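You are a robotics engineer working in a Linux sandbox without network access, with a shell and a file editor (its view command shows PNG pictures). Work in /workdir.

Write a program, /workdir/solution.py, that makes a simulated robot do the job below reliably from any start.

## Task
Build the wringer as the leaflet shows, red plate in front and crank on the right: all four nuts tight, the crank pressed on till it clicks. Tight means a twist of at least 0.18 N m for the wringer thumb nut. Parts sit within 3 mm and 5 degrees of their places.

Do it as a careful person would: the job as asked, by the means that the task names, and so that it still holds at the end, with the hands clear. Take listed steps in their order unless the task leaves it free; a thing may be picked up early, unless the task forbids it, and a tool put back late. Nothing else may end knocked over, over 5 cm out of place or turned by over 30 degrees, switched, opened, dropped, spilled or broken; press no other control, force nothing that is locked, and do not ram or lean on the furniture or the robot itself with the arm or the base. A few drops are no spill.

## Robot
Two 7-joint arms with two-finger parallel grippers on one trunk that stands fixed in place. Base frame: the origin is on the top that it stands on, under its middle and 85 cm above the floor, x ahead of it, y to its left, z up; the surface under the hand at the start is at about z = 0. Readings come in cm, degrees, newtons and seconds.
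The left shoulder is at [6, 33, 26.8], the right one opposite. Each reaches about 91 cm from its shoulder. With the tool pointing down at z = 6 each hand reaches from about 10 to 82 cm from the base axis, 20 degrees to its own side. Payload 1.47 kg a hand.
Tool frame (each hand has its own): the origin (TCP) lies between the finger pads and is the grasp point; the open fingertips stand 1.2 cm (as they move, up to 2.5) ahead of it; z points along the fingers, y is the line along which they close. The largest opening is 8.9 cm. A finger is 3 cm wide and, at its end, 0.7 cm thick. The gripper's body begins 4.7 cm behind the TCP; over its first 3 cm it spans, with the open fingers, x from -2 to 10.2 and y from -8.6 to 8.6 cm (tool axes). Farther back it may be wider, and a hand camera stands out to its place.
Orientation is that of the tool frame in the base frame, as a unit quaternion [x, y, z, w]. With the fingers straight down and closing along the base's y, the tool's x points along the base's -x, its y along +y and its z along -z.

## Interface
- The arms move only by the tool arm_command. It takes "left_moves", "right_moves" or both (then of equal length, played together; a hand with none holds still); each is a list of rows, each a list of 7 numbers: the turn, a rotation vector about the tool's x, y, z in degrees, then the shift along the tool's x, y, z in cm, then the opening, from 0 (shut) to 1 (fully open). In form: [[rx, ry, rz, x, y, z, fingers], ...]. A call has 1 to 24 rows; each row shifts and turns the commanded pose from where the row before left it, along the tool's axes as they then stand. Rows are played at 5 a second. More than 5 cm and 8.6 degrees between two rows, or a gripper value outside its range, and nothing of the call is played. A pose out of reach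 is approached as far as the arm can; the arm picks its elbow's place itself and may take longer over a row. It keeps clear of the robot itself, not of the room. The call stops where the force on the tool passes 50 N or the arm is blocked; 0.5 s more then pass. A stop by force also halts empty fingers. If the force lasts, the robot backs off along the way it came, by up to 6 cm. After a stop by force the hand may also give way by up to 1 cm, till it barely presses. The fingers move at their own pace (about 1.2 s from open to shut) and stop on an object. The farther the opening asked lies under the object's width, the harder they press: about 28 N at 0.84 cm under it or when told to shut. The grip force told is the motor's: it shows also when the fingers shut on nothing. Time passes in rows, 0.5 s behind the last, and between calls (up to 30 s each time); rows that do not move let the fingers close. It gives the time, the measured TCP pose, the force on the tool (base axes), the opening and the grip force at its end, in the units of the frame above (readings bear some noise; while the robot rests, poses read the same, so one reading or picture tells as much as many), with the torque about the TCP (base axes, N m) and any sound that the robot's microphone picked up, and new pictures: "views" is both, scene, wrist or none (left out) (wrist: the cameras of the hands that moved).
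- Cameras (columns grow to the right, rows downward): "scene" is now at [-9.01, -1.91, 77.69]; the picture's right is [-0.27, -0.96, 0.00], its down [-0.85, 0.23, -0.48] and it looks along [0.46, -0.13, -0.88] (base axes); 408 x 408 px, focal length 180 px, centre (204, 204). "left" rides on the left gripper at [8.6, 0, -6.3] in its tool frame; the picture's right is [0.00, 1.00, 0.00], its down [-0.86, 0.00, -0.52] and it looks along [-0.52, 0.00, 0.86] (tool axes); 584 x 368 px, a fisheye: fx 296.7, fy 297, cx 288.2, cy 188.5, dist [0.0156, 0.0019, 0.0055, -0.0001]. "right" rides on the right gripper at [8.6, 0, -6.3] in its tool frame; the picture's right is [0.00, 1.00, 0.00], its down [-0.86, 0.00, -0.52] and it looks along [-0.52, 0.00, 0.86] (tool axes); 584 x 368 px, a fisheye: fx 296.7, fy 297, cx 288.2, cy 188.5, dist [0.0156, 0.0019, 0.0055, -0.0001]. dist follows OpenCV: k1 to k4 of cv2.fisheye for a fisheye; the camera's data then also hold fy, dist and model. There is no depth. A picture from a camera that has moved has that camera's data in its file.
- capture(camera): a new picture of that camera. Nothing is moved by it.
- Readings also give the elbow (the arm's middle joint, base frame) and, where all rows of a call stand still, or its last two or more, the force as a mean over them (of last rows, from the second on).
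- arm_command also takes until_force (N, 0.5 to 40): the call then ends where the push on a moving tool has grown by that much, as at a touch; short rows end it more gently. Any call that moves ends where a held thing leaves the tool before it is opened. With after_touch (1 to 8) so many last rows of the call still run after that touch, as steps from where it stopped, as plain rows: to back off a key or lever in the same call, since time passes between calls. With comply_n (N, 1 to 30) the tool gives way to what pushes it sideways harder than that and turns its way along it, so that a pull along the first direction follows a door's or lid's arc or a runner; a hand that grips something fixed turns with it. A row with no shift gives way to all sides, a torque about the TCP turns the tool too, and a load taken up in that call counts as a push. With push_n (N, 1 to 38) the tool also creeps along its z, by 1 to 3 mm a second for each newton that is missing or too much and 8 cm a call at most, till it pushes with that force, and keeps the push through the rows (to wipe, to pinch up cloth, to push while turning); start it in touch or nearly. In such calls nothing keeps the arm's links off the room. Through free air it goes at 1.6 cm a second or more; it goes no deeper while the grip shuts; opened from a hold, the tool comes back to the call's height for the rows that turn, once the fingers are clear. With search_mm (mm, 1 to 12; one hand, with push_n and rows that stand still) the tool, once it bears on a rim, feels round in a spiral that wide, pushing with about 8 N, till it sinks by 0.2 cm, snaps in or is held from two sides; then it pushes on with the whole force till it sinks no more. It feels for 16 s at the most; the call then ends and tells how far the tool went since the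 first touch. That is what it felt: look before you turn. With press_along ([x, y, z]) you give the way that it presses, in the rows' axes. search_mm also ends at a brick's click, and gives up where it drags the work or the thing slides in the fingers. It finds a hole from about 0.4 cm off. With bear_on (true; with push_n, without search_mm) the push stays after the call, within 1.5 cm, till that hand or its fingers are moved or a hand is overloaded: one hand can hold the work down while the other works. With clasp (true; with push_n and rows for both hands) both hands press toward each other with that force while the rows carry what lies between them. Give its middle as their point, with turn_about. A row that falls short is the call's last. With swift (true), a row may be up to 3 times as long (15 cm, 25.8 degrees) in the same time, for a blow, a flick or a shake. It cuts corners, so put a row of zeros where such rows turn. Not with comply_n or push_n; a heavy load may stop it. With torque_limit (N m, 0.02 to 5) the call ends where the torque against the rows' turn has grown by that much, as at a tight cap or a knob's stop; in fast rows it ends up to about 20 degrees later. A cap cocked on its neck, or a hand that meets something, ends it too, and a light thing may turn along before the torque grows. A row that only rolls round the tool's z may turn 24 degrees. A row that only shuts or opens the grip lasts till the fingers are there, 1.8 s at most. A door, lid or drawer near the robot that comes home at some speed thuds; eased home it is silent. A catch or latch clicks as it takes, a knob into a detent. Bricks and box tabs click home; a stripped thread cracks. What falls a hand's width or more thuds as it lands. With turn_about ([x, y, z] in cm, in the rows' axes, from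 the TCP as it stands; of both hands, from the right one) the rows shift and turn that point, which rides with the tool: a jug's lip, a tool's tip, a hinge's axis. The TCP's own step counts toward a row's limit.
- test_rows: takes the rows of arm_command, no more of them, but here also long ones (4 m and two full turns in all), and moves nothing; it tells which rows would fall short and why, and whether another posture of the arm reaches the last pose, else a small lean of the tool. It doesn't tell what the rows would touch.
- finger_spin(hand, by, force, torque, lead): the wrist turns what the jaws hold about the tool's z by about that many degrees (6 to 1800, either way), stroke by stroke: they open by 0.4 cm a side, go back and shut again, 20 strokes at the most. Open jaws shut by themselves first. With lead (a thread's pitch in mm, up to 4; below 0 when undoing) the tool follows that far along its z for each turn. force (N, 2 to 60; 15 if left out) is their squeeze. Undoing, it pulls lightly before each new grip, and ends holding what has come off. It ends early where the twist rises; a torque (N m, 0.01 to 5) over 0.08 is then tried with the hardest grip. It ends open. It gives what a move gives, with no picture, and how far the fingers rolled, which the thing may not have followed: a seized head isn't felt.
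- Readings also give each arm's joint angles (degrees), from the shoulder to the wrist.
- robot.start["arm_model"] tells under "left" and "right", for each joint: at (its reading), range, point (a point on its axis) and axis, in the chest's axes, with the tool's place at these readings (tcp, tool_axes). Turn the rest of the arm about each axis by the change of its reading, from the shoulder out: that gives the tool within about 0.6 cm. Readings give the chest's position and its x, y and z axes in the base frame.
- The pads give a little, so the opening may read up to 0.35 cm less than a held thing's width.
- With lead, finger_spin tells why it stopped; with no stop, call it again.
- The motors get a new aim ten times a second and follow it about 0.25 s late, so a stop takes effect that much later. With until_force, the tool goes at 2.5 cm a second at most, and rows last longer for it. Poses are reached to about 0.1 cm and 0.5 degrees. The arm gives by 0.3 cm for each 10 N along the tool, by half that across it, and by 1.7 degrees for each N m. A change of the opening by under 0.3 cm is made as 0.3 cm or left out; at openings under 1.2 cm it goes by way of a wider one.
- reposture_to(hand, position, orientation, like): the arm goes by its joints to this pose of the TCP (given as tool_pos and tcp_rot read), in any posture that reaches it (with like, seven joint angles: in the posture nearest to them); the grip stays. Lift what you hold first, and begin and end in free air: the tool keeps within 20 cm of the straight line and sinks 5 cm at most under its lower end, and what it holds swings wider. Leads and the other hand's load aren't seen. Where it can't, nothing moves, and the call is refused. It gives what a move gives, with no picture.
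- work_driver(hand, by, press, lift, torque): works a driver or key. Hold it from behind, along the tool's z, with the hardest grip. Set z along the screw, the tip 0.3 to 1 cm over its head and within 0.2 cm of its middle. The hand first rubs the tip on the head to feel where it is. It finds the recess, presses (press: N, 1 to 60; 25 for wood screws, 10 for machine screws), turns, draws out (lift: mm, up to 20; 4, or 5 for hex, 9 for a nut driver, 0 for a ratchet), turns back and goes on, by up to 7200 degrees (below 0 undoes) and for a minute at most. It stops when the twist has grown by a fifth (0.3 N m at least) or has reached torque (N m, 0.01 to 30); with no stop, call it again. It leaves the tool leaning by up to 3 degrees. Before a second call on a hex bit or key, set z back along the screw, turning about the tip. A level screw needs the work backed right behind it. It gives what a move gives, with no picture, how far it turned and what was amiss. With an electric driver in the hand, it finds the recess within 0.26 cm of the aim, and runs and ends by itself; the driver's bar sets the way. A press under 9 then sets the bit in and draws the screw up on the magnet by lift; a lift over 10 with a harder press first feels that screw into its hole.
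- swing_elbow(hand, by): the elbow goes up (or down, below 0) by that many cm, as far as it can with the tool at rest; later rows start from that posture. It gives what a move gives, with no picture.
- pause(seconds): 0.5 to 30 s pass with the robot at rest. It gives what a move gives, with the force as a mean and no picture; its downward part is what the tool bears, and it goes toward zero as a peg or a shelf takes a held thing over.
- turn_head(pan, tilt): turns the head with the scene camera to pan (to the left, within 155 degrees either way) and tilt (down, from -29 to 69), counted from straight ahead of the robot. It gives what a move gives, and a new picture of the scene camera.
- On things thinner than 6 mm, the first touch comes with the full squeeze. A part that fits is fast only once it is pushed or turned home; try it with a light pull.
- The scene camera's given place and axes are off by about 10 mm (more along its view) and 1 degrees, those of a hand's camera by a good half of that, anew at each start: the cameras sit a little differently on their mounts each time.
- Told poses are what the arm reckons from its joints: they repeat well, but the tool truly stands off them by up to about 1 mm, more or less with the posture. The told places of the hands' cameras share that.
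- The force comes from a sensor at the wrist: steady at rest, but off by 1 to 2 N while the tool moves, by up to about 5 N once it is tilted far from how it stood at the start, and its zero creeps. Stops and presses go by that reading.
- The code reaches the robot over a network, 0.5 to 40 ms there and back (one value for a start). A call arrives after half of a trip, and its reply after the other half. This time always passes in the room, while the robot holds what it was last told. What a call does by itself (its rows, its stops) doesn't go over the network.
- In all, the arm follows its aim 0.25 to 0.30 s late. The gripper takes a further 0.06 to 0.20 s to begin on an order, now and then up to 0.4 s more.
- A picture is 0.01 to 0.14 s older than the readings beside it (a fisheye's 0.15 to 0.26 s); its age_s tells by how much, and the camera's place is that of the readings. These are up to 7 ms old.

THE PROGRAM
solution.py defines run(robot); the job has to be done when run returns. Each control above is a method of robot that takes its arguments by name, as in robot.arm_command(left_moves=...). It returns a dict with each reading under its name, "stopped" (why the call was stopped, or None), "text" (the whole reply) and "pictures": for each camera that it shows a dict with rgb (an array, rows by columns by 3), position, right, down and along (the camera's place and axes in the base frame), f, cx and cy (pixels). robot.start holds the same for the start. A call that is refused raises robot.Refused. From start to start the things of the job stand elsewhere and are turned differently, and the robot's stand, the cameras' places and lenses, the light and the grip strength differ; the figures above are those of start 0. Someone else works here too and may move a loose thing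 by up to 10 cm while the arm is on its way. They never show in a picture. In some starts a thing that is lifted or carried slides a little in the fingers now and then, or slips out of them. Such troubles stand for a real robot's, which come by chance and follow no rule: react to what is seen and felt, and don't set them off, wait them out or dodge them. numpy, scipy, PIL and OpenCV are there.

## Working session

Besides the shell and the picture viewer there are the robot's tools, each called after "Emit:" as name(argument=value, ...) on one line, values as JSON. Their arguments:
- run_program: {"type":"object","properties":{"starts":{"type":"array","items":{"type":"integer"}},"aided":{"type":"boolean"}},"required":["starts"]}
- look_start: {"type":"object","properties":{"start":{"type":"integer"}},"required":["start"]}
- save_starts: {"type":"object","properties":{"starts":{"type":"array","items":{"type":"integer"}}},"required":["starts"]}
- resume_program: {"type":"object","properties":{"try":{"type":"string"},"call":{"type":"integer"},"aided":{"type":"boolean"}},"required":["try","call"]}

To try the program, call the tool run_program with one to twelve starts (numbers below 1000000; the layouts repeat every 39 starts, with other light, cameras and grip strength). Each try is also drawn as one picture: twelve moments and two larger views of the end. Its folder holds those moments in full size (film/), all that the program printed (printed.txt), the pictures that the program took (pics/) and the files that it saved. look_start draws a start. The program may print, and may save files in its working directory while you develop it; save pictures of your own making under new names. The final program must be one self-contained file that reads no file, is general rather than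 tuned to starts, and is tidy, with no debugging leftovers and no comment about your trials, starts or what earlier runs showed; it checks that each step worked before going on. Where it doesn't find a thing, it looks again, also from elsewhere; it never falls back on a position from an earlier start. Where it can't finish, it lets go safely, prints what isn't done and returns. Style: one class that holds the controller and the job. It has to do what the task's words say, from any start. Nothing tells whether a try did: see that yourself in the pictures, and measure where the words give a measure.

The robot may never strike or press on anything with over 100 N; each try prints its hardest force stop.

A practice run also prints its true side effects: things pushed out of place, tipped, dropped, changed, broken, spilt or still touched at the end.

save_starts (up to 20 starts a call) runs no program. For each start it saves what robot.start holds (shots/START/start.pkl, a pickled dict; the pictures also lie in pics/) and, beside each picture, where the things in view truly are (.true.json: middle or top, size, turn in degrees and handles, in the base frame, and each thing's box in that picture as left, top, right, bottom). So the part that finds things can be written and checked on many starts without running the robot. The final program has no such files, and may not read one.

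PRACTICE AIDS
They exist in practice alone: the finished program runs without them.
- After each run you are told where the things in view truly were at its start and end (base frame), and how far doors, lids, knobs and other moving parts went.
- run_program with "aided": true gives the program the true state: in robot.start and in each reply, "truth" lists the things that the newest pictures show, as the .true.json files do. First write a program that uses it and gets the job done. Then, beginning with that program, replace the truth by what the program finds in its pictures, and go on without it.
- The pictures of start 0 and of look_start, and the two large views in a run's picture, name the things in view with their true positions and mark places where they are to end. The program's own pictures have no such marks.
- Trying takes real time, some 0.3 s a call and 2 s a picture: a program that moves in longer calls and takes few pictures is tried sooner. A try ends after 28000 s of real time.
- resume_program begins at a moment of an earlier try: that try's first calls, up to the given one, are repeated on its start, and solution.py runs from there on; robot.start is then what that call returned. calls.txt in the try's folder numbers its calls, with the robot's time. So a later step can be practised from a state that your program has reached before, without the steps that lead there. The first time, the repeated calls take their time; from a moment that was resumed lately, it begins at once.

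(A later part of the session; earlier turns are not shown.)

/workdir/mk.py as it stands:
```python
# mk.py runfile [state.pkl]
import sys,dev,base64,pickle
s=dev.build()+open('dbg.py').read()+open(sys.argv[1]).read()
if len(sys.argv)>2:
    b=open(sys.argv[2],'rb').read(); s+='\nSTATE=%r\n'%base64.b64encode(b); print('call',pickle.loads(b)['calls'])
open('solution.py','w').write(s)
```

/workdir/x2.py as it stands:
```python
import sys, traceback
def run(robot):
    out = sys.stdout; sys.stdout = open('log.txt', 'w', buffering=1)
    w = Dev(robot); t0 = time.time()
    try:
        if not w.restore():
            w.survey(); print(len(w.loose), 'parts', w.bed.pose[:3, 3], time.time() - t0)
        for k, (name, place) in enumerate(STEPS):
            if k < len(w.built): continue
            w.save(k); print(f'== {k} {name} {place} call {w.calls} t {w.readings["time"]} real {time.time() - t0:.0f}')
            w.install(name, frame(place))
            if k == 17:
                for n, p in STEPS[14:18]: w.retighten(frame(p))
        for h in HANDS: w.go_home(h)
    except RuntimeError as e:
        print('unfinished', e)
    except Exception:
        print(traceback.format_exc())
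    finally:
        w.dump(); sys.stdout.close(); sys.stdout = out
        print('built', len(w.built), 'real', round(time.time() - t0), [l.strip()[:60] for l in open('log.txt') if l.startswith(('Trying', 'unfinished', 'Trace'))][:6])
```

View /workdir/v/a.png

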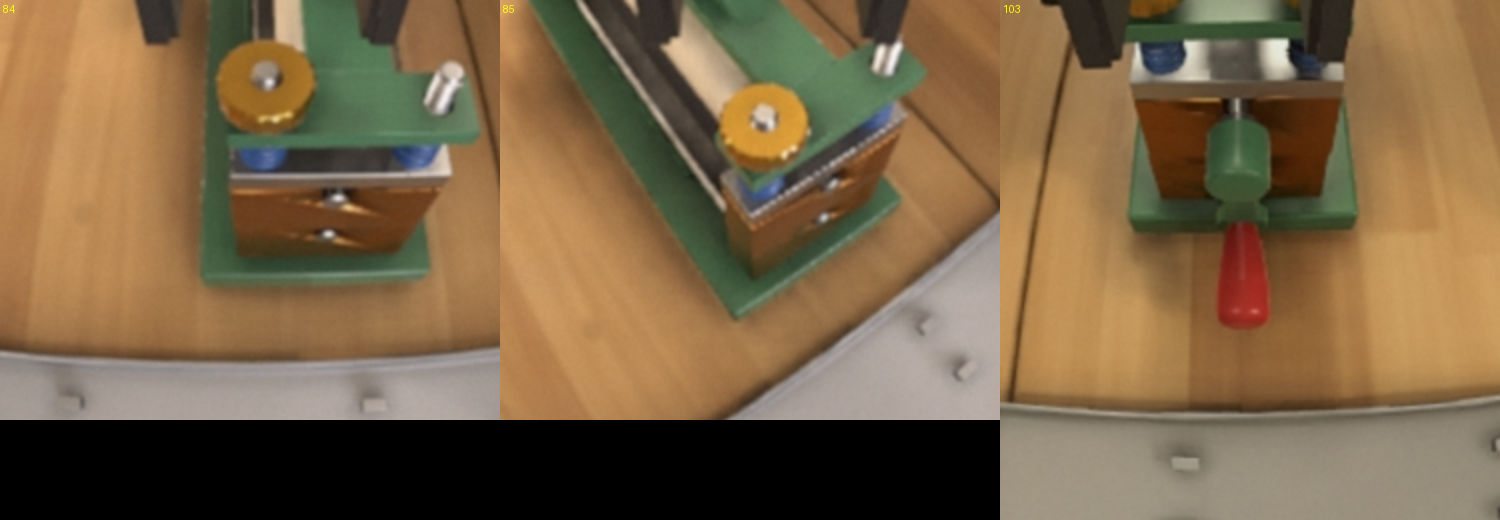

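```bash
cd /workdir; wc -l src/*.py dbg.py x2.py mk.py; cat src/a_head.py src/a_init.py
```

```text
  155 src/a_head.py
   16 src/a_init.py
  252 src/b_vision.py
  111 src/c_search.py
  188 src/d_motion.py
  358 src/e_job.py
   34 dbg.py
   21 x2.py
    6 mk.py
 1141 total
"""Builds the table wringer with two arms. Lengths are in cm, angles in degrees, forces in N."""
from functools import cache
from types import SimpleNamespace

import cv2
import numpy as np
from scipy.ndimage import gaussian_filter1d, maximum_filter
from scipy.optimize import least_squares
from scipy.spatial.transform import Rotation

X, Y, Z = np.eye(3)
HANDS = ("left", "right")
SIDE = {"left": 1, "right": -1}
OTHER = {"left": "right", "right": "left"}


def frame(at=(0, 0, 0), x=0, y=0, z=0):
    """A pose: turned about x, then y, then z, and put at a point."""
    pose = np.eye(4)
    pose[:3, :3] = Rotation.from_euler("xyz", [x, y, z], degrees=True).as_matrix()
    pose[:3, 3] = at
    return pose


def tool_at(at, yaw, lean=0):
    """A tool pose with the fingers down. At yaw 180 the camera is on the far side; a lean lifts it."""
    return frame(at, y=180 + lean, z=yaw)


def inverse(pose):
    return np.linalg.inv(pose)


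def shifted(pose, by):
    return frame(by) @ pose


def carried(pose, points):
    return np.asarray(points, float) @ pose[:3, :3].T + pose[:3, 3]


def turn(rotvec):
    return Rotation.from_rotvec(rotvec, degrees=True).as_matrix()


def rotvec_of(pose):
    return Rotation.from_matrix(pose[:3, :3]).as_rotvec(degrees=True)


def yaw_of(pose):
    """How far a pose's y axis is turned about the vertical, from -30 to 330."""
    return (np.degrees(np.arctan2(-pose[0, 1], pose[1, 1])) + 30) % 360 - 30


def apart(a, b):
    """The level distance between two poses."""
    return np.linalg.norm(a[:2, 3] - b[:2, 3])


def ramp(value, low, high):
    return np.clip((value - low) / (high - low), 0, 1)


def box(at, size, tint=None):
    """A solid of a shape. Only solids with a tint are looked for in pictures."""
    return SimpleNamespace(round=False, pose=frame(at), half=np.array(size) / 2, tint=tint)


def rod(at, radius, length, tint=None, along_y=False, taper=0.0):
    return SimpleNamespace(round=True, pose=frame(at, x=90 * along_y), tint=tint, taper=taper,
                           half=np.array([radius, radius, length / 2]))


def shape(solids, holes=(), bore=0.455, rest=np.eye(4)):
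    """Solids, the holes in their top, and the pose in which they lie on a floor."""
    return SimpleNamespace(solids=solids, holes=np.array(holes, float).reshape(-1, 3), bore=bore, rest=rest)


def roller(tint, drive):
    solids = [rod((0, 0, 0), 1.89, 18.7, tint, True), rod((0, 0, 0), 0.82, 20.72, "metal", True),
              rod((0, -drive / 2, 0), 0.44, 25.55 + drive, "metal", True)]
    collar = [rod((0, -13.65, 0), 0.77, 0.5, "metal", True)]
    return shape(solids + collar * (drive > 0), rest=frame((0, 0, 2.11)))


# Every part is described as it sits in the finished wringer: x to the back, y to the left, z up.
POST_X, POST_Y, POST_TOP = 2.6, 11.5, 15.6
POSTS = [(x, y) for x in (-POST_X, POST_X) for y in (-POST_Y, POST_Y)]
SHAPES = {
    "bed": shape([box((0, 0, 1.03), (10.94, 26.94, 1.86), "green"), box((-4.45, 0, 2), (1.42, 11.05, 0.08), "red")]
                 + [rod((x, y, 7.95), 0.4, 11.9) for x, y in POSTS]
                 + [rod((x, y, 14.7), 0.4, 1.56, "metal") for x, y in POSTS]
                 + [rod((x, y, 15.62), 0.3, 0.02, "metal") for x, y in POSTS]),
    "pan": shape([box((0, 0, 1.1), (5.62, 18.02, 0.1), "white"), box((0, 0, 1.1), (5.2, 17.56, 0.1), "white"),
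                  box((0, 0, 0.5), (5.3, 17.7, 1.0))]),
    "block": shape([box((0, 0, 1.96), (7.55, 1.97, 3.92), "copper")], [(-2.6, 0, 3.92), (2.6, 0, 3.92)]),
    "black roller": roller("black", 0),
    "cream roller": roller("cream", 2.7),
    "plate": shape([box((0, 0, 0.5), (7.55, 2, 1), "steel")], [(-2.6, 0, 1), (2.6, 0, 1)]),
    "spring": shape([rod((0, 0, 1.15), 0.79, 1.97, "blue")], [(0, 0, 2.14)], 0.47),
    "bridge": shape([box((0, y, 0.4), (7.55, 2.15, 0.8), "green") for y in (-POST_Y, POST_Y)]
                    + [box((0, 0, 0.38), (2.75, 21, 0.76), "green"), box((0, 0, 1.5), (1.35, 8.9, 1.76), "green")],
                    [(x, y, 0.8) for x, y in POSTS]),
    "nut": shape([rod((0, 0, 0.99), 1.3, 0.83, "brass"), rod((0, 0, 0.3), 0.7, 0.6)], [(0, 0, 1.41)], 0.38),
    "crank": shape([rod((0, -1.03, 0), 1.05, 2.06, "green", True), box((-3, -0.38, 0), (4.4, 0.76, 1.22), "green"),
                    rod((-5.9, -0.38, 0), 1.0, 0.76, "green", True),
                    rod((-5.9, -2.87, 0), 0.88, 4.2, "red", True, 0.2)], rest=frame((0, 0, 1.12))),
    "stub": shape([rod((0, 0.25, 0), 0.77, 0.5, "metal", True), rod((0, -0.68, 0), 0.48, 1.36, "metal", True),
                   rod((0, -1.55, 0), 0.38, 0.1, "metal", True), rod((0, 1, 0), 0.44, 1, None, True)]),
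    "hole": shape([], [(0, 0, 0)]),
    "nut hole": shape([], [(0, 0, 0)], 0.38),
}
TRAY_FLOOR = 0.4
SCATTER = np.r_[np.zeros((1, 6)), np.random.default_rng(0).normal(size=(2999, 6))]

WIDEST = 8.88
CAMERA = frame((8.6, 0, -6.3), x=-31.1, z=90)
SAFE_HEIGHT = 24.0
SURVEY = [(180, 15, 36), (135, 0, 28), (90, 0, 28), (90, 22, 23), (180, -15, 28), (180, 15, 23),
          (225, 0, 26), (270, 15, 24), (270, 0, 29)]
NEAREST, FARTHEST = 13.0, 62.0
HOME = np.array([37.0, 46.0, 32.0])
HOME_JOINTS = [0, -32, 0, 135, 0, 66, 0]


def grip(width, spare, tip, along=0.0, lean=0.0):
    """How a part is held: its width there, the extra opening, and where the fingertips are on it."""
    return SimpleNamespace(width=width, spare=spare, tip=tip, along=along, lean=lean)


GRIPS = {
    "pan": grip(5.6, 1.2, 0.55, 1.0),
    "block": grip(7.6, 1.0, 2.5),
    "black roller": grip(3.78, 1.2, -1.3, 1.5),
    "cream roller": grip(3.78, 1.2, -1.3, 1.5),
    "plate": grip(7.6, 0.8, 0.25),
    "spring": grip(1.65, 1.2, 0.6),
    "bridge": grip(2.8, 1.2, 0.2, 3.0),
    "nut": grip(2.6, 1.2, 0.6),
    "crank": grip(2.17, 1.2, -0.65, 2.7),
}
LONG_PARTS = ("pan", "black roller", "cream roller", "bridge")
ROUND_PARTS = ("spring", "nut")
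CROSSWISE = [POSTS[i] for i in (0, 3, 1, 2)]
STEPS = ([("pan", (0, 0, 2.08))]
         + [("block", (0, y, 2.05)) for y in (POST_Y, -POST_Y)] + [("black roller", (0, 0, 5.45))]
         + [("block", (0, y, 5.98)) for y in (POST_Y, -POST_Y)] + [("cream roller", (0, 0, 9.37))]
         + [("plate", (0, y, 9.9)) for y in (POST_Y, -POST_Y)]
         + [("spring", (x, y, 10.9)) for x, y in POSTS] + [("bridge", (0, 0, 13.1))]
         + [("nut", (x, y, 13.88)) for x, y in CROSSWISE] + [("crank", (0, -13.9, 9.33))])
SHOULDER, THREAD_START = 13.8, 14.7
LOWEST_HELD_BLOCK = 7.0
PITCH_MM, TWIST, NUT_YAW = 1.25, 0.28, 225
STUB_LENGTH = 1.6
NUDGES = [np.zeros(3)] + [turn(angle * Z) @ X for angle in (90, 270, 30, 210, 150, 330)]


class WringerBuilder:
    """The controller and the job. A step that goes wrong raises RuntimeError and is tried again."""

    def __init__(self, robot):
        self.robot = robot
        self.readings = dict(robot.start)
        self.opening = {hand: min(1.0, self.gap(hand) / WIDEST) for hand in HANDS}
        self.mount = {hand: np.zeros(7) for hand in HANDS}
        self.balance = {}
        self.bed = None
        self.loose = []
        self.built = []
        self.held = None
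        self.last_seen = None
```

```bash
cd /workdir; cat src/b_vision.py
```

```text
    # ---------------------------------------------------------------- pictures

    def make_view(self, hand, picture, tool, gap):
        view = SimpleNamespace(
            hand=hand, told=tool @ CAMERA, tool=tool, fingers=self.finger_solids(tool, gap), tints={},
            focal=np.array([picture["f"], picture["fy"]]), centre=np.array([picture["cx"], picture["cy"]]),
            lens=np.array(picture["dist"]), raw=np.asarray(picture["rgb"], np.float32))
        if hand not in self.balance:
            self.balance[hand] = self.grey_balance(view.raw)
        view.image = view.raw * self.balance[hand]
        view.size = np.array(view.raw.shape[1::-1])
        self.mount_view(view, self.mount[hand])
        return view

    @staticmethod
    def mount_view(view, mount):
        """Corrects the told camera pose by a turn and a shift on its mount and a lift."""
        view.axes = view.told[:3, :3] @ turn(mount[:3])
        view.eye = carried(view.told, mount[3:6]) + mount[6] * Z

    @staticmethod
    def grey_balance(image):
        """Channel gains that make the commonest dull colour beside the wood (the tray) grey."""
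        rgb = cv2.blur(image, (7, 7)).reshape(-1, 3) + 5
        rgb = rgb[(rgb.min(1) > 50) & (rgb.max(1) < 240)]
        chroma = np.log(rgb[:, :2] / rgb[:, 1:])

        def commonest(values):
            counts, us, vs = np.histogram2d(*values.T, bins=80, range=[[-0.8, 0.8]] * 2)
            i, j = np.unravel_index(cv2.GaussianBlur(counts, (0, 0), 1).argmax(), counts.shape)
            return np.array([us[i], vs[j]]) + 0.01

        first = commonest(chroma)
        apart = np.abs(chroma - first).sum(1) > 0.3
        second = commonest(chroma[apart & (chroma[:, 0] > -0.2)])
        a, b = min(first, second, key=lambda c: np.abs(c).sum())
        gains = np.exp([-a, 0, b])
        return (gains / gains.mean()).astype(np.float32)

    @staticmethod
    def project(view, points):
        q = (np.asarray(points, float) - view.eye) @ view.axes
        off = np.hypot(q[..., 0], q[..., 1]) + 1e-12
        angle = np.arctan2(off, q[..., 2])
        bent = angle * np.polyval([*view.lens[::-1], 1], angle ** 2)
        return q[..., :2] * (bent / off)[..., None] * view.focal + view.centre

    @staticmethod
    def in_picture(view, pixels, margin=3):
        return ((pixels >= margin) & (pixels <= view.size - 1 - margin)).all(-1)

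    @staticmethod
    def sample(image, pixels):
        pixels = pixels.astype(np.float32)
        return cv2.remap(image, pixels[..., 0], pixels[..., 1], cv2.INTER_LINEAR, borderMode=cv2.BORDER_REPLICATE)

    @staticmethod
    def tint_map(view, tint):
        """How much each pixel looks like a material, from 0 to 1."""
        if tint not in view.tints:
            rgb = cv2.GaussianBlur(view.image, (0, 0), 1.0) + 5
            a, b = np.log(rgb[..., 0] / rgb[..., 1]), np.log(rgb[..., 1] / rgb[..., 2])
            level = rgb.mean(2)
            light = np.log(level / np.median(level[view.size[1] // 4:, view.size[0] // 4:-view.size[0] // 4]))
            dull = ramp(np.abs(a) + np.abs(b), 0.4, 0.25)
            glare = ramp(view.raw.max(2), 235, 252)
            view.tints[tint] = {
                "green": lambda: ramp(a, -0.08, -0.2) * ramp(b, -0.1, 0.02),
                "blue": lambda: ramp(b, -0.15, -0.3),
                "red": lambda: ramp(a - b, 0.15, 0.35) * ramp(a, 0.25, 0.4),
                "copper": lambda: np.maximum(ramp(a, 0.2, 0.33) * ramp(b, 0.25, 0.4), glare * ramp(b, 0.15, 0.3)),
                "brass": lambda: np.maximum(ramp(b - a, 0.25, 0.4) * ramp(a, -0.1, 0), glare),
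                "steel": lambda: np.maximum(dull, glare),
                "black": lambda: dull * ramp(light, -0.15, -0.8),
                "white": lambda: dull * ramp(light, 0.1, 0.35),
                "cream": lambda: dull * ramp(light, 0.1, 0.35),
            }[tint]().astype(np.float32)
        return view.tints[tint]

    # ---------------------------------------------------------------- shapes in pictures

    @staticmethod
    def tip_reach(gap):
        """How far the fingertips stand ahead of the TCP at this opening."""
        return 2.53 - 0.024 * (gap - 1.7) ** 2

    def finger_solids(self, tool, gap):
        tip = self.tip_reach(gap)
        pieces = ((3.0, 0.7, 0.0, 1.2), (3.0, 1.4, 1.2, 3.6), (2.8, 2.6, 3.6, 4.8), (2.0, 4.2, 4.8, 8.0))
        return [(tool, box((0, side * (gap + thick) / 2, tip - (near + far) / 2), (width, thick, far - near)))
                for side in (-1, 1) for width, thick, near, far in pieces]

    @staticmethod
    def solids_of(things):
        return [(thing.pose, solid) for thing in things for solid in SHAPES[thing.name].solids]

    @staticmethod
    def hidden(eye, points, solids, grow):
        """Which of the points lie behind or within the solids, each grown by a margin."""
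        out = np.zeros(len(points), bool)
        for pose, solid in solids:
            local = inverse(pose @ solid.pose)
            start, half = carried(local, eye), np.maximum(solid.half + grow, 1e-3)
            way = carried(local, points) - start
            way[np.abs(way) < 1e-9] = 1e-9
            ends = np.stack([(-half - start) / way, (half - start) / way])
            enter, leave = ends.min(0), ends.max(0)
            if solid.round:
                square = (way[:, :2] ** 2).sum(1)
                middle = -(way[:, :2] @ start[:2]) / square
                room = middle ** 2 - (start[:2] @ start[:2] - half[0] ** 2) / square
                chord = np.where(room > 0, np.sqrt(np.abs(room)), -1e9)
                enter[:, 0], leave[:, 0] = middle - chord, middle + chord
            out |= np.maximum(enter.max(1), 0) < np.minimum(leave.min(1), 1)
        return out

    @staticmethod
    def outline(name, eye, step):
        """Points along a shape's edges as seen from the eye (its own frame), their directions, and
        a label: the number of the solid, or -1 on a hole's rim."""
        points, tangents, labels = [], [], []

        def line(pose, a, b, label):
            count = max(2, int(np.linalg.norm(b - a) / step))
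            points.append(carried(pose, a + np.outer((np.arange(count) + 0.5) / count, b - a)))
            tangents.append(np.tile(pose[:3, :3] @ (b - a) / np.linalg.norm(b - a), (count, 1)))
            labels.append(np.full(count, label))

        def ring(pose, height, radius, label):
            angle = np.linspace(0, 2 * np.pi, max(16, int(7 * radius / step)), endpoint=False)
            spokes = np.outer(np.cos(angle), X) + np.outer(np.sin(angle), Y)
            points.append(carried(pose, radius * spokes + height * Z))
            tangents.append(np.cross(Z, spokes) @ pose[:3, :3].T)
            labels.append(np.full(len(angle), label))

        part = SHAPES[name]
        for label, solid in enumerate(part.solids):
            half = solid.half
            if solid.tint and solid.round:
                seen_from = carried(inverse(solid.pose), eye)
                graze = np.arccos(min(1, half[0] / np.hypot(*seen_from[:2])))
                low, high = half[0] - solid.taper, half[0] + solid.taper
                for angle in np.arctan2(seen_from[1], seen_from[0]) + np.array([-graze, graze]):
                    spoke = np.cos(angle) * X + np.sin(angle) * Y
                    line(solid.pose, low * spoke - half[2] * Z, high * spoke + half[2] * Z, label)
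                ring(solid.pose, -half[2], low, label)
                ring(solid.pose, half[2], high, label)
            elif solid.tint:
                for axis in np.flatnonzero(half > 0.2):
                    for u, v in ((-1, -1), (-1, 1), (1, -1), (1, 1)):
                        corner = half * np.roll([1, u, v], axis)
                        line(solid.pose, corner * np.roll([-1, 1, 1], axis), corner, label)
        for hole in part.holes:
            ring(frame(hole), 0, part.bore, -1)
        return np.concatenate(points), np.concatenate(tangents), np.concatenate(labels)

    def visible_outline(self, view, name, pose, around):
        eye = carried(inverse(pose), view.eye)
        step = 3.5 * np.linalg.norm(eye) / view.focal[0]
        local, tangents, labels = self.outline(name, eye, step)
        points = carried(pose, local)
        own = [(pose, solid) for solid in SHAPES[name].solids]
        facing = ~self.hidden(view.eye, points, own, -0.03)
        keep = facing & self.in_picture(view, self.project(view, points))
        keep &= ~self.hidden(view.eye, points, view.fingers, 0.12)
        keep &= ~self.hidden(view.eye, points, self.solids_of(around), -0.03)
        return local[keep], tangents[keep], labels[keep], keep.sum() / max(1, facing.sum())

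    def edge_profiles(self, view, pixels, along, is_hole, reach):
        """The contrast across each outline point, at half-pixel offsets. Changes of hue count more
        than changes of light, and a hole's rim has to be dark inside."""
        across = along[:, ::-1] * [-1, 1]
        offsets = np.arange(-reach - 3, reach + 3.1, 0.5)
        grid = pixels[:, None] + offsets[:, None] * across[:, None]
        colours = sum(self.sample(view.image, grid + s * along[:, None]) for s in (-1.1, 0, 1.1)) / 3
        slope = gaussian_filter1d(colours, 1.6, axis=1, order=1) * 2
        base = gaussian_filter1d(colours, 3, axis=1) + 10
        base /= np.linalg.norm(base, axis=2, keepdims=True)
        light = (slope * base).sum(2)
        hue = (slope ** 2).sum(2) - light ** 2
        contrast = np.where(is_hole[:, None], np.maximum(light, 0), np.sqrt(light ** 2 + 4 * np.abs(hue)))
        contrast /= np.linalg.norm(colours, axis=2).mean(1, keepdims=True) + 40
        left, middle, right = contrast[:, 4:-6], contrast[:, 5:-5], contrast[:, 6:-4]
        peak = (middle >= left) & (middle > right)
        where = offsets[5:-5] + 0.25 * (right - left) / np.maximum(2 * middle - left - right, 1e-9) * peak
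        return where, middle * peak

    def fit(self, view, name, start, spread, around=(), axes=np.eye(3), pivot=None):
        """Moves a shape from a start pose till its outline lies on the picture's edges. The spread
        tells how far it may shift along and turn about the given axes."""
        pivot = start[:3, 3] if pivot is None else pivot
        spread = np.array(spread, float)

        def moved(change):
            pose = start.copy()
            spin = turn(axes @ change[3:])
            pose[:3, :3] = spin @ start[:3, :3]
            pose[:3, 3] = pivot + spin @ (start[:3, 3] - pivot) + axes @ change[:3]
            return pose

        change = np.zeros(6)
        found = SimpleNamespace(name=name, pose=start, change=change, edges=0.0, holes=0.0, tint=0.0, seen=0.0)
        for scatter in (1.0, 0.5, 0, 0):
            pose = moved(change)
            local, tangents, labels, share = self.visible_outline(view, name, pose, around)
            if len(local) < 8:
                return found
            pixels = self.project(view, carried(pose, local))
            along = self.project(view, carried(pose, local + 0.01 * tangents)) - pixels
            along /= np.linalg.norm(along, axis=1, keepdims=True) + 1e-12
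            across = along[:, ::-1] * [-1, 1]
            slopes = np.stack([((self.project(view, carried(moved(change + 0.01 * e), local)) - pixels)
                                * across).sum(1) / 0.01 for e in np.eye(6)], 1)
            trials = SCATTER[:1 + int(scatter * 2999)] * spread * scatter
            offsets = trials @ slopes.T
            reach = min(np.ceil(np.percentile(np.abs(offsets), 98)), 25) + 3
            where, strength = self.edge_profiles(view, pixels, along, labels < 0, reach)
            rows, worth = np.arange(len(local)), np.where(labels < 0, 4, 1)
            support = gaussian_filter1d(np.sqrt(ramp(strength, 0.012, 0.15)), 2.5, axis=1, mode="constant") * 6
            columns = np.clip(np.round(2 * offsets).astype(int) + where.shape[1] // 2, 0, where.shape[1] - 1)
            step = trials[(support[rows, columns] @ worth - (((change + trials) / spread) ** 2).sum(1)).argmax()]
            for trust in (1.6, 1.1, 0.8, 0.6, 0.6):
                miss = where - (slopes @ step)[:, None]
                best = (np.sqrt(strength) * np.exp(-0.25 * (miss / trust) ** 2)).argmax(1)
                miss, sharp = miss[rows, best], strength[rows, best]
                weight = ramp(sharp, 0.01, 0.06) * worth / (1 + (miss / trust) ** 2) ** 2
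                normal = slopes.T @ (slopes * weight[:, None]) + np.diag(spread ** -2)
                step = step + np.linalg.solve(normal, slopes.T @ (weight * miss) - (change + step) / spread ** 2)
            change = change + step
        met = (np.abs(miss) < 1.2) * ramp(sharp, 0.012, 0.03)
        groups = 2 * labels + (np.abs(tangents[:, 1]) > 0.9)
        found.pose, found.change, found.seen = moved(change), change, share
        found.edges = np.average(met, weights=(groups[:, None] == groups).sum(1) ** -0.6)
        found.holes = met[labels < 0].mean() if (labels < 0).any() else 0.0
        found.tint = self.tint_share(view, name, found.pose, around)
        found.debug = (pixels, across, miss + 0 * sharp, sharp, labels, local)
        return found

    def tint_share(self, view, name, pose, around):
        """The share of a shape's picture that has the colour it should have (of its worst colour)."""
        spots = np.stack(np.meshgrid(*[np.linspace(-0.65, 0.65, 4)] * 3), -1).reshape(-1, 3)
        values = {}
        for solid in SHAPES[name].solids:
            if solid.tint not in (None, "metal"):
                points = carried(pose @ solid.pose, spots * solid.half)
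                pixels = self.project(view, points)
                keep = self.in_picture(view, pixels)
                keep &= ~self.hidden(view.eye, points, view.fingers + self.solids_of(around), 0.05)
                if keep.any():
                    seen = self.sample(self.tint_map(view, solid.tint), pixels[keep][None])[0]
                    values.setdefault(solid.tint, []).extend(seen)
        return min((np.mean(v) for v in values.values()), default=0.0)
```

```bash
cd /workdir; cat src/c_search.py src/d_motion.py
```

```text
    # ---------------------------------------------------------------- finding things

    def flat_map(self, view, image, centre, height, span, step):
        """A picture laid out flat at a height around a centre, where it is seen, and its points."""
        ticks = np.arange(-span, span + step / 2, step)
        points = np.stack(np.broadcast_arrays(centre[0] + ticks[:, None], centre[1] + ticks, height), -1)
        pixels = self.project(view, points)
        return self.sample(image, pixels), self.in_picture(view, pixels), points

    def dark_spots(self, view, centre, height, span):
        """The points at a height that are darker than all around them, as a hole is."""
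        light, seen, points = self.flat_map(view, np.log(view.image.max(2) + 10), centre, height, span, 0.1)
        light = cv2.GaussianBlur(light, (0, 0), 1.2)
        rim = np.zeros((17, 17), np.uint8)
        cv2.circle(rim, (8, 8), 7, 1)
        depth = (cv2.erode(light, rim) - light) * seen
        peaks = (depth > 0.12) & (depth == maximum_filter(depth, 11))
        return points[peaks][np.argsort(-depth[peaks])][:60]

    def guess_by_holes(self, view, name, centre, span):
        holes = SHAPES[name].holes
        spots = self.dark_spots(view, centre, TRAY_FLOOR + holes[0, 2], span + 3) - holes[0, 2] * Z
        if len(holes) == 1:
            return [frame(spot) for spot in spots]
        return [frame((a + b) / 2, z=np.degrees(np.arctan2(b[1] - a[1], b[0] - a[0])))
                for i, a in enumerate(spots) for b in spots[:i] if abs(np.linalg.norm(a - b) - 2 * POST_X) < 0.45]

    def guess_by_colour(self, view, name, centre, span):
        """The poses at which a shape's plan matches the colours of the picture best."""
        part, step = SHAPES[name], 0.3
        lying = frame(TRAY_FLOOR * Z) @ part.rest
        solids = [s for s in part.solids if s.tint not in (None, "metal")]
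        height = (lying @ solids[0].pose)[2, 3]
        size = int((np.abs(carried(lying, self.shape_points(name))[:, :2]).max() + 3) / step)
        ticks = np.arange(-size, size + 1) * step
        plan = np.stack(np.broadcast_arrays(ticks[:, None], ticks, -1.0), -1).reshape(-1, 3)
        layers = []
        for tint in sorted({s.tint for s in solids}):
            inner, outer = (self.hidden(1e4 * Z, plan, [(lying, s) for s in solids if s.tint == tint], grow)
                            .reshape(len(ticks), -1).astype(np.float32) for grow in (0, 1.2))
            colour, seen, points = self.flat_map(view, self.tint_map(view, tint), centre, height,
                                                 span + size * step, step)
            layers.append((colour * seen, inner / inner.sum() - 0.6 * (outer - inner) / (outer - inner).sum()))
        yaws = np.arange(0, 360, 5.0) if size * step > 5 else np.zeros(1)
        scores = np.array([np.mean([cv2.matchTemplate(colour.astype(np.float32), cv2.warpAffine(
            kernel, cv2.getRotationMatrix2D((size, size), yaw, 1), kernel.shape), cv2.TM_CCORR)
            for colour, kernel in layers], 0) for yaw in yaws])
        best = scores.max(0)
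        peaks = np.argwhere((best > 0.25) & (best == maximum_filter(best, 7)))
        guesses = []
        for i, j in sorted(peaks, key=lambda p: -best[tuple(p)])[:8]:
            x, y, _ = points[i + size, j + size]
            yaw = yaws[scores[:, i, j].argmax()]
            guesses += [frame((x, y, 0), z=yaw + flip) @ lying for flip in (0, 180)[:1 + (name == "cream roller")]]
        return guesses

    def floor_under(self, view, name, pose):
        """The height of what a thing lies on: the grey of a tray around it, or the table's wood."""
        if name == "bed":
            return 0.0
        points = carried(pose, self.shape_points(name))
        outward = points[:, :2] - points[:, :2].mean(0)
        outward /= np.linalg.norm(outward, axis=1, keepdims=True) + 1e-9
        ring = np.c_[points[:, :2] + 1.2 * outward, np.zeros(len(points))]
        open_floor = ~self.hidden(view.eye, ring, [(pose, s) for s in SHAPES[name].solids] + view.fingers, 0.3)
        colour = self.sample(view.image, self.project(view, ring)[None])[0][open_floor] + 5
        wood = np.log(colour[:, 0] / colour[:, 2]) > 0.3
        return 0.0 if wood.sum() > 0.7 * len(wood) else TRAY_FLOOR

    def fit_lying(self, view, name, guess, spread, around=()):
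        pose = guess.copy()
        for _ in range(2):
            pose[2, 3] = self.floor_under(view, name, pose) + SHAPES[name].rest[2, 3]
            found = self.fit(view, name, pose, [spread, spread, 0.01, 0.1, 0.1, 2], around)
            if found.edges < 0.3:
                break
            pose, spread = found.pose.copy(), 0.25
        return found

    @staticmethod
    def convincing(found, seen=0.7, edges=0.68):
        holes = found.holes > 0.5 or found.name not in ("block", "plate", "nut")
        return found.seen >= seen and found.edges > edges and found.tint > 0.4 and holes

    def search(self, view, name, centre, span):
        """All things of a kind that lie within a span of the centre, the clearest first."""
        if name in ("block", "plate", "nut"):
            guesses, spread = self.guess_by_holes(view, name, centre, span), 0.15
        else:
            guesses, spread = self.guess_by_colour(view, name, centre, span), 0.3 if name == "spring" else 0.8
        fits = [self.fit_lying(view, name, pose, spread) for pose in guesses
                if NEAREST < pose[0, 3] < FARTHEST and self.tint_share(view, name, pose, ()) > 0.3]
        things = []
        for found in sorted(filter(self.convincing, fits), key=lambda f: -f.edges):
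            if all(apart(found.pose, other.pose) > 1.5 for other in things):
                things.append(found)
        return things

    @staticmethod
    @cache
    def shape_points(name):
        """Points spread through a shape's solids."""
        points = []
        for solid in SHAPES[name].solids:
            grid = np.stack(np.meshgrid(*[np.linspace(-h, h, 2 + int(h / 0.35)) for h in solid.half]), -1)
            grid = grid.reshape(-1, 3)
            if solid.round:
                grid[:, :2] /= np.maximum(1, np.hypot(*grid[:, :2].T) / solid.half[0])[:, None]
            points.append(carried(solid.pose, grid))
        return np.concatenate(points)

    # ---------------------------------------------------------------- moving

    def tool(self, hand):
        pose = frame(self.readings[f"{hand}_tool_pos"])
        pose[:3, :3] = Rotation.from_quat(self.readings[f"{hand}_tcp_rot"]).as_matrix()
        return pose

    def gap(self, hand):
        return self.readings[f"{hand}_finger_gap"]

    def force(self, hand):
        return np.array(self.readings[f"{hand}_force"])

    def note(self, reply):
        """Takes in a reply, and notices when the held part is gone."""
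        self.readings.update({"heard": None, **reply})
        if self.held and self.gap(self.held.hand) < self.held.width - 0.5:
            lost, self.held = self.held, None
            self.last_seen = self.tool(lost.hand) @ lost.pose
            raise RuntimeError(f"the {lost.name} slipped out of the fingers")
        return reply

    def play(self, hand, steps, **options):
        """Plays turns and shifts in the tool's axes. Tells whether they ran to their end."""
        rows = [[*map(float, step), self.opening[hand]] for step in steps]
        for first in range(0, len(rows), 24):
            if self.note(self.robot.arm_command(**{f"{hand}_moves": rows[first:first + 24]}, **options))["stopped"]:
                return False
        return True

    @staticmethod
    def steps_along(poses, stride):
        """Short steps through the poses. The tool turns about the vertical by way of yaw 180."""
        path = [poses[0]]
        for a, b in zip(poses, poses[1:]):
            yaws = yaw_of(a), yaw_of(b)
            upright = frame(z=-yaws[0]) @ a
            lean = rotvec_of(frame(z=-yaws[1]) @ b @ inverse(upright))
            count = int(max(np.linalg.norm(b[:3, 3] - a[:3, 3]) / stride,
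                            (abs(yaws[1] - yaws[0]) + np.linalg.norm(lean)) / 8)) + 1
            for share in np.arange(1, count + 1) / count:
                pose = frame(a[:3, 3] + share * (b[:3, 3] - a[:3, 3]), z=yaws[0] + share * (yaws[1] - yaws[0]))
                pose[:3, :3] = pose[:3, :3] @ turn(share * lean) @ upright[:3, :3]
                path.append(pose)
        return [np.r_[rotvec_of(step), step[:3, 3]] for step in (inverse(a) @ b for a, b in zip(path, path[1:]))]

    def glide(self, hand, *goals, stride=3.5, **options):
        return self.play(hand, self.steps_along([self.tool(hand), *goals], stride), **options)

    def shift(self, hand, by, stride=3.5, **options):
        return self.glide(hand, shifted(self.tool(hand), by), stride=stride, **options)

    def sink(self, hand, height, stride, limit):
        """Goes straight down to a height, or till it is pushed back with the limit."""
        return self.shift(hand, (height - self.tool(hand)[2, 3]) * Z, stride, until_force=limit)

    def rise(self, hand, height=SAFE_HEIGHT):
        if self.tool(hand)[2, 3] < height - 0.5:
            self.shift(hand, (height - self.tool(hand)[2, 3]) * Z)

    def settle(self, hand, goal, tolerance=0.05):
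        """Trims the pose till it reads as the goal."""
        for _ in range(4):
            error = inverse(self.tool(hand)) @ goal
            if np.linalg.norm(error[:3, 3]) < tolerance and np.linalg.norm(rotvec_of(error)) < 7 * tolerance:
                break
            if not self.glide(hand, goal, stride=0.4, until_force=5):
                break

    def approach(self, hand, goal, tolerance=0.05):
        """Goes gently to a pose that should be free."""
        if not self.glide(hand, goal, stride=0.5, until_force=7):
            raise RuntimeError(f"the {hand} hand met something on its way")
        self.settle(hand, goal, tolerance)

    def travel(self, hand, goal):
        """Goes to a pose by way of a height that clears the posts, with the other arm out of the way."""
        other = OTHER[hand]
        if np.linalg.norm(self.tool(other)[:2, 3] - goal[:2, 3]) < 35 or self.tool(other)[1, 3] * SIDE[other] < 25:
            self.go_home(other)
        here = self.tool(hand)
        height = max(SAFE_HEIGHT, min(here[2, 3], goal[2, 3]))
        ways = [shifted(pose, max(0, height - pose[2, 3]) * Z) for pose in (here, goal)]
        if not self.glide(hand, *ways):
            raise RuntimeError(f"the {hand} arm was stopped")
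        if goal[2, 3] < height:
            self.approach(hand, goal, 0.3)

    def go_home(self, hand):
        """Takes an arm to its own side, into a posture with the elbow up."""
        home = HOME * [1, SIDE[hand], 1]
        self.rise(hand, HOME[2] - 2)
        self.note(self.robot.reposture_to(hand=hand, position=list(home), orientation=[1.0, 0.0, 0.0, 0.0],
                                          like=HOME_JOINTS))

    def set_fingers(self, hand, width):
        self.opening[hand] = float(np.clip(width / WIDEST, 0, 1))
        self.play(hand, [np.zeros(6)])

    def see(self, hand):
        self.play(hand, np.zeros((2, 6)), views="wrist")
        return self.make_view(hand, self.readings["pictures"][hand], self.tool(hand), self.gap(hand))

    def look_at(self, hand, point, distance, yaw=180, lean=0):
        """A picture that has a point a little clear of its middle, away from the fingers."""
        pose = tool_at(point, yaw, lean)
        self.travel(hand, pose @ frame(-CAMERA[:3, 3] - distance * turn(-26 * Y) @ Z))
        return self.see(hand)

    # ---------------------------------------------------------------- taking stock

    def holes_in(self, view, centre):
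        """The holes of the small parts around a centre: their places, pixels and true heights."""
        holes = []
        for name, kind in (("block", "hole"), ("plate", "hole"), ("nut", "nut hole")):
            for thing in self.search(view, name, centre, 22):
                for hole in SHAPES[name].holes:
                    found = self.fit(view, kind, thing.pose @ frame(hole), [0.1, 0.1, 0.001, 0.01, 0.01, 0.01])
                    if found.holes > 0.7:
                        place = found.pose[:3, 3]
                        holes.append((place, self.project(view, place), TRAY_FLOOR + hole[2]))
        return holes

    def adjust_mount(self, hand, sightings, places, heights):
        """Finds the camera's true mount and the holes' places that agree best with all sightings."""
        def misses(unknown):
            points = unknown[7:].reshape(-1, 3)
            out = [unknown[:7] / [3, 3, 3, 3, 3, 3, 0.2], (points[:, 2] - heights) / 0.05]
            for view, numbers, pixels in sightings:
                self.mount_view(view, unknown[:7])
                out.append((self.project(view, points[numbers]) - pixels).ravel())
            return np.concatenate(out)

        unknown = np.r_[self.mount[hand], np.ravel(places)]
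        for scale in (4.0, 0.6):
            unknown = least_squares(misses, unknown, loss="cauchy", f_scale=scale, max_nfev=40).x
        self.mount[hand] = unknown[:7]
        return list(unknown[7:].reshape(-1, 3)), np.median(np.abs(misses(unknown)[7 + len(places):]))

    def calibrate(self, hand):
        """Looks at the parts on a hand's side from several ways to learn how its camera really sits."""
        centre = np.array([36.0, 33.0 * SIDE[hand], 1.0])
        sightings, places, heights = [], [], []
        for yaw, lean, distance in SURVEY:
            view = self.look_at(hand, centre, distance, yaw, lean)
            numbers, pixels = [], []
            for place, pixel, height in self.holes_in(view, centre):
                away = [np.linalg.norm(place - p) + 10 * abs(height - h) for p, h in zip(places, heights)]
                if min(away, default=np.inf) > 2.4:
                    away.append(0)
                    places.append(place)
                    heights.append(height)
                numbers.append(np.argmin(away))
                pixels.append(pixel)
            if numbers:
                sightings.append((view, np.array(numbers), np.array(pixels)))
                places, miss = self.adjust_mount(hand, sightings, places, heights)
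                centre[:2] = np.median(places, 0)[:2] - [2, 3 * SIDE[hand]]
        print(hand, self.mount[hand].round(2), round(miss, 2))
        return [view for view, _, _ in sightings]

    def take_stock(self, views, name, most):
        """The things of a kind that the pictures agree on best."""
        groups = []
        for view in views:
            centre = view.eye - view.axes[:, 2] * view.eye[2] / view.axes[2, 2]
            for found in self.search(view, name, centre, 26):
                group = next((g for g in groups if apart(g[0].pose, found.pose) < 0.8), None)
                group.append(found) if group else groups.append([found])
        groups.sort(key=lambda group: -sum(found.edges - 0.6 for found in group))
        return [max(group, key=lambda found: found.edges) for group in groups[:most] if len(group) > 1]

    def survey(self):
        for hand in HANDS:
            self.go_home(hand)
        views = [view for hand in HANDS for view in self.calibrate(hand)[::2]]
        for name in GRIPS:
            self.loose += self.take_stock(views, name, sum(part == name for part, _ in STEPS))
        self.find_bed("right")

    def find_bed(self, hand):
        views = []
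        for x, y, yaw in ((34, -10, 180), (34, -10, 110), (30, 0, 250), (30, -20, 180), (40, -10, 180)):
            views.append(self.look_at(hand, (x, y, 2), 33, yaw, 15))
            for self.bed in self.take_stock(views[-2:], "bed", 1) if len(views) > 1 else ():
                return
        raise RuntimeError("the bed was not found")
```

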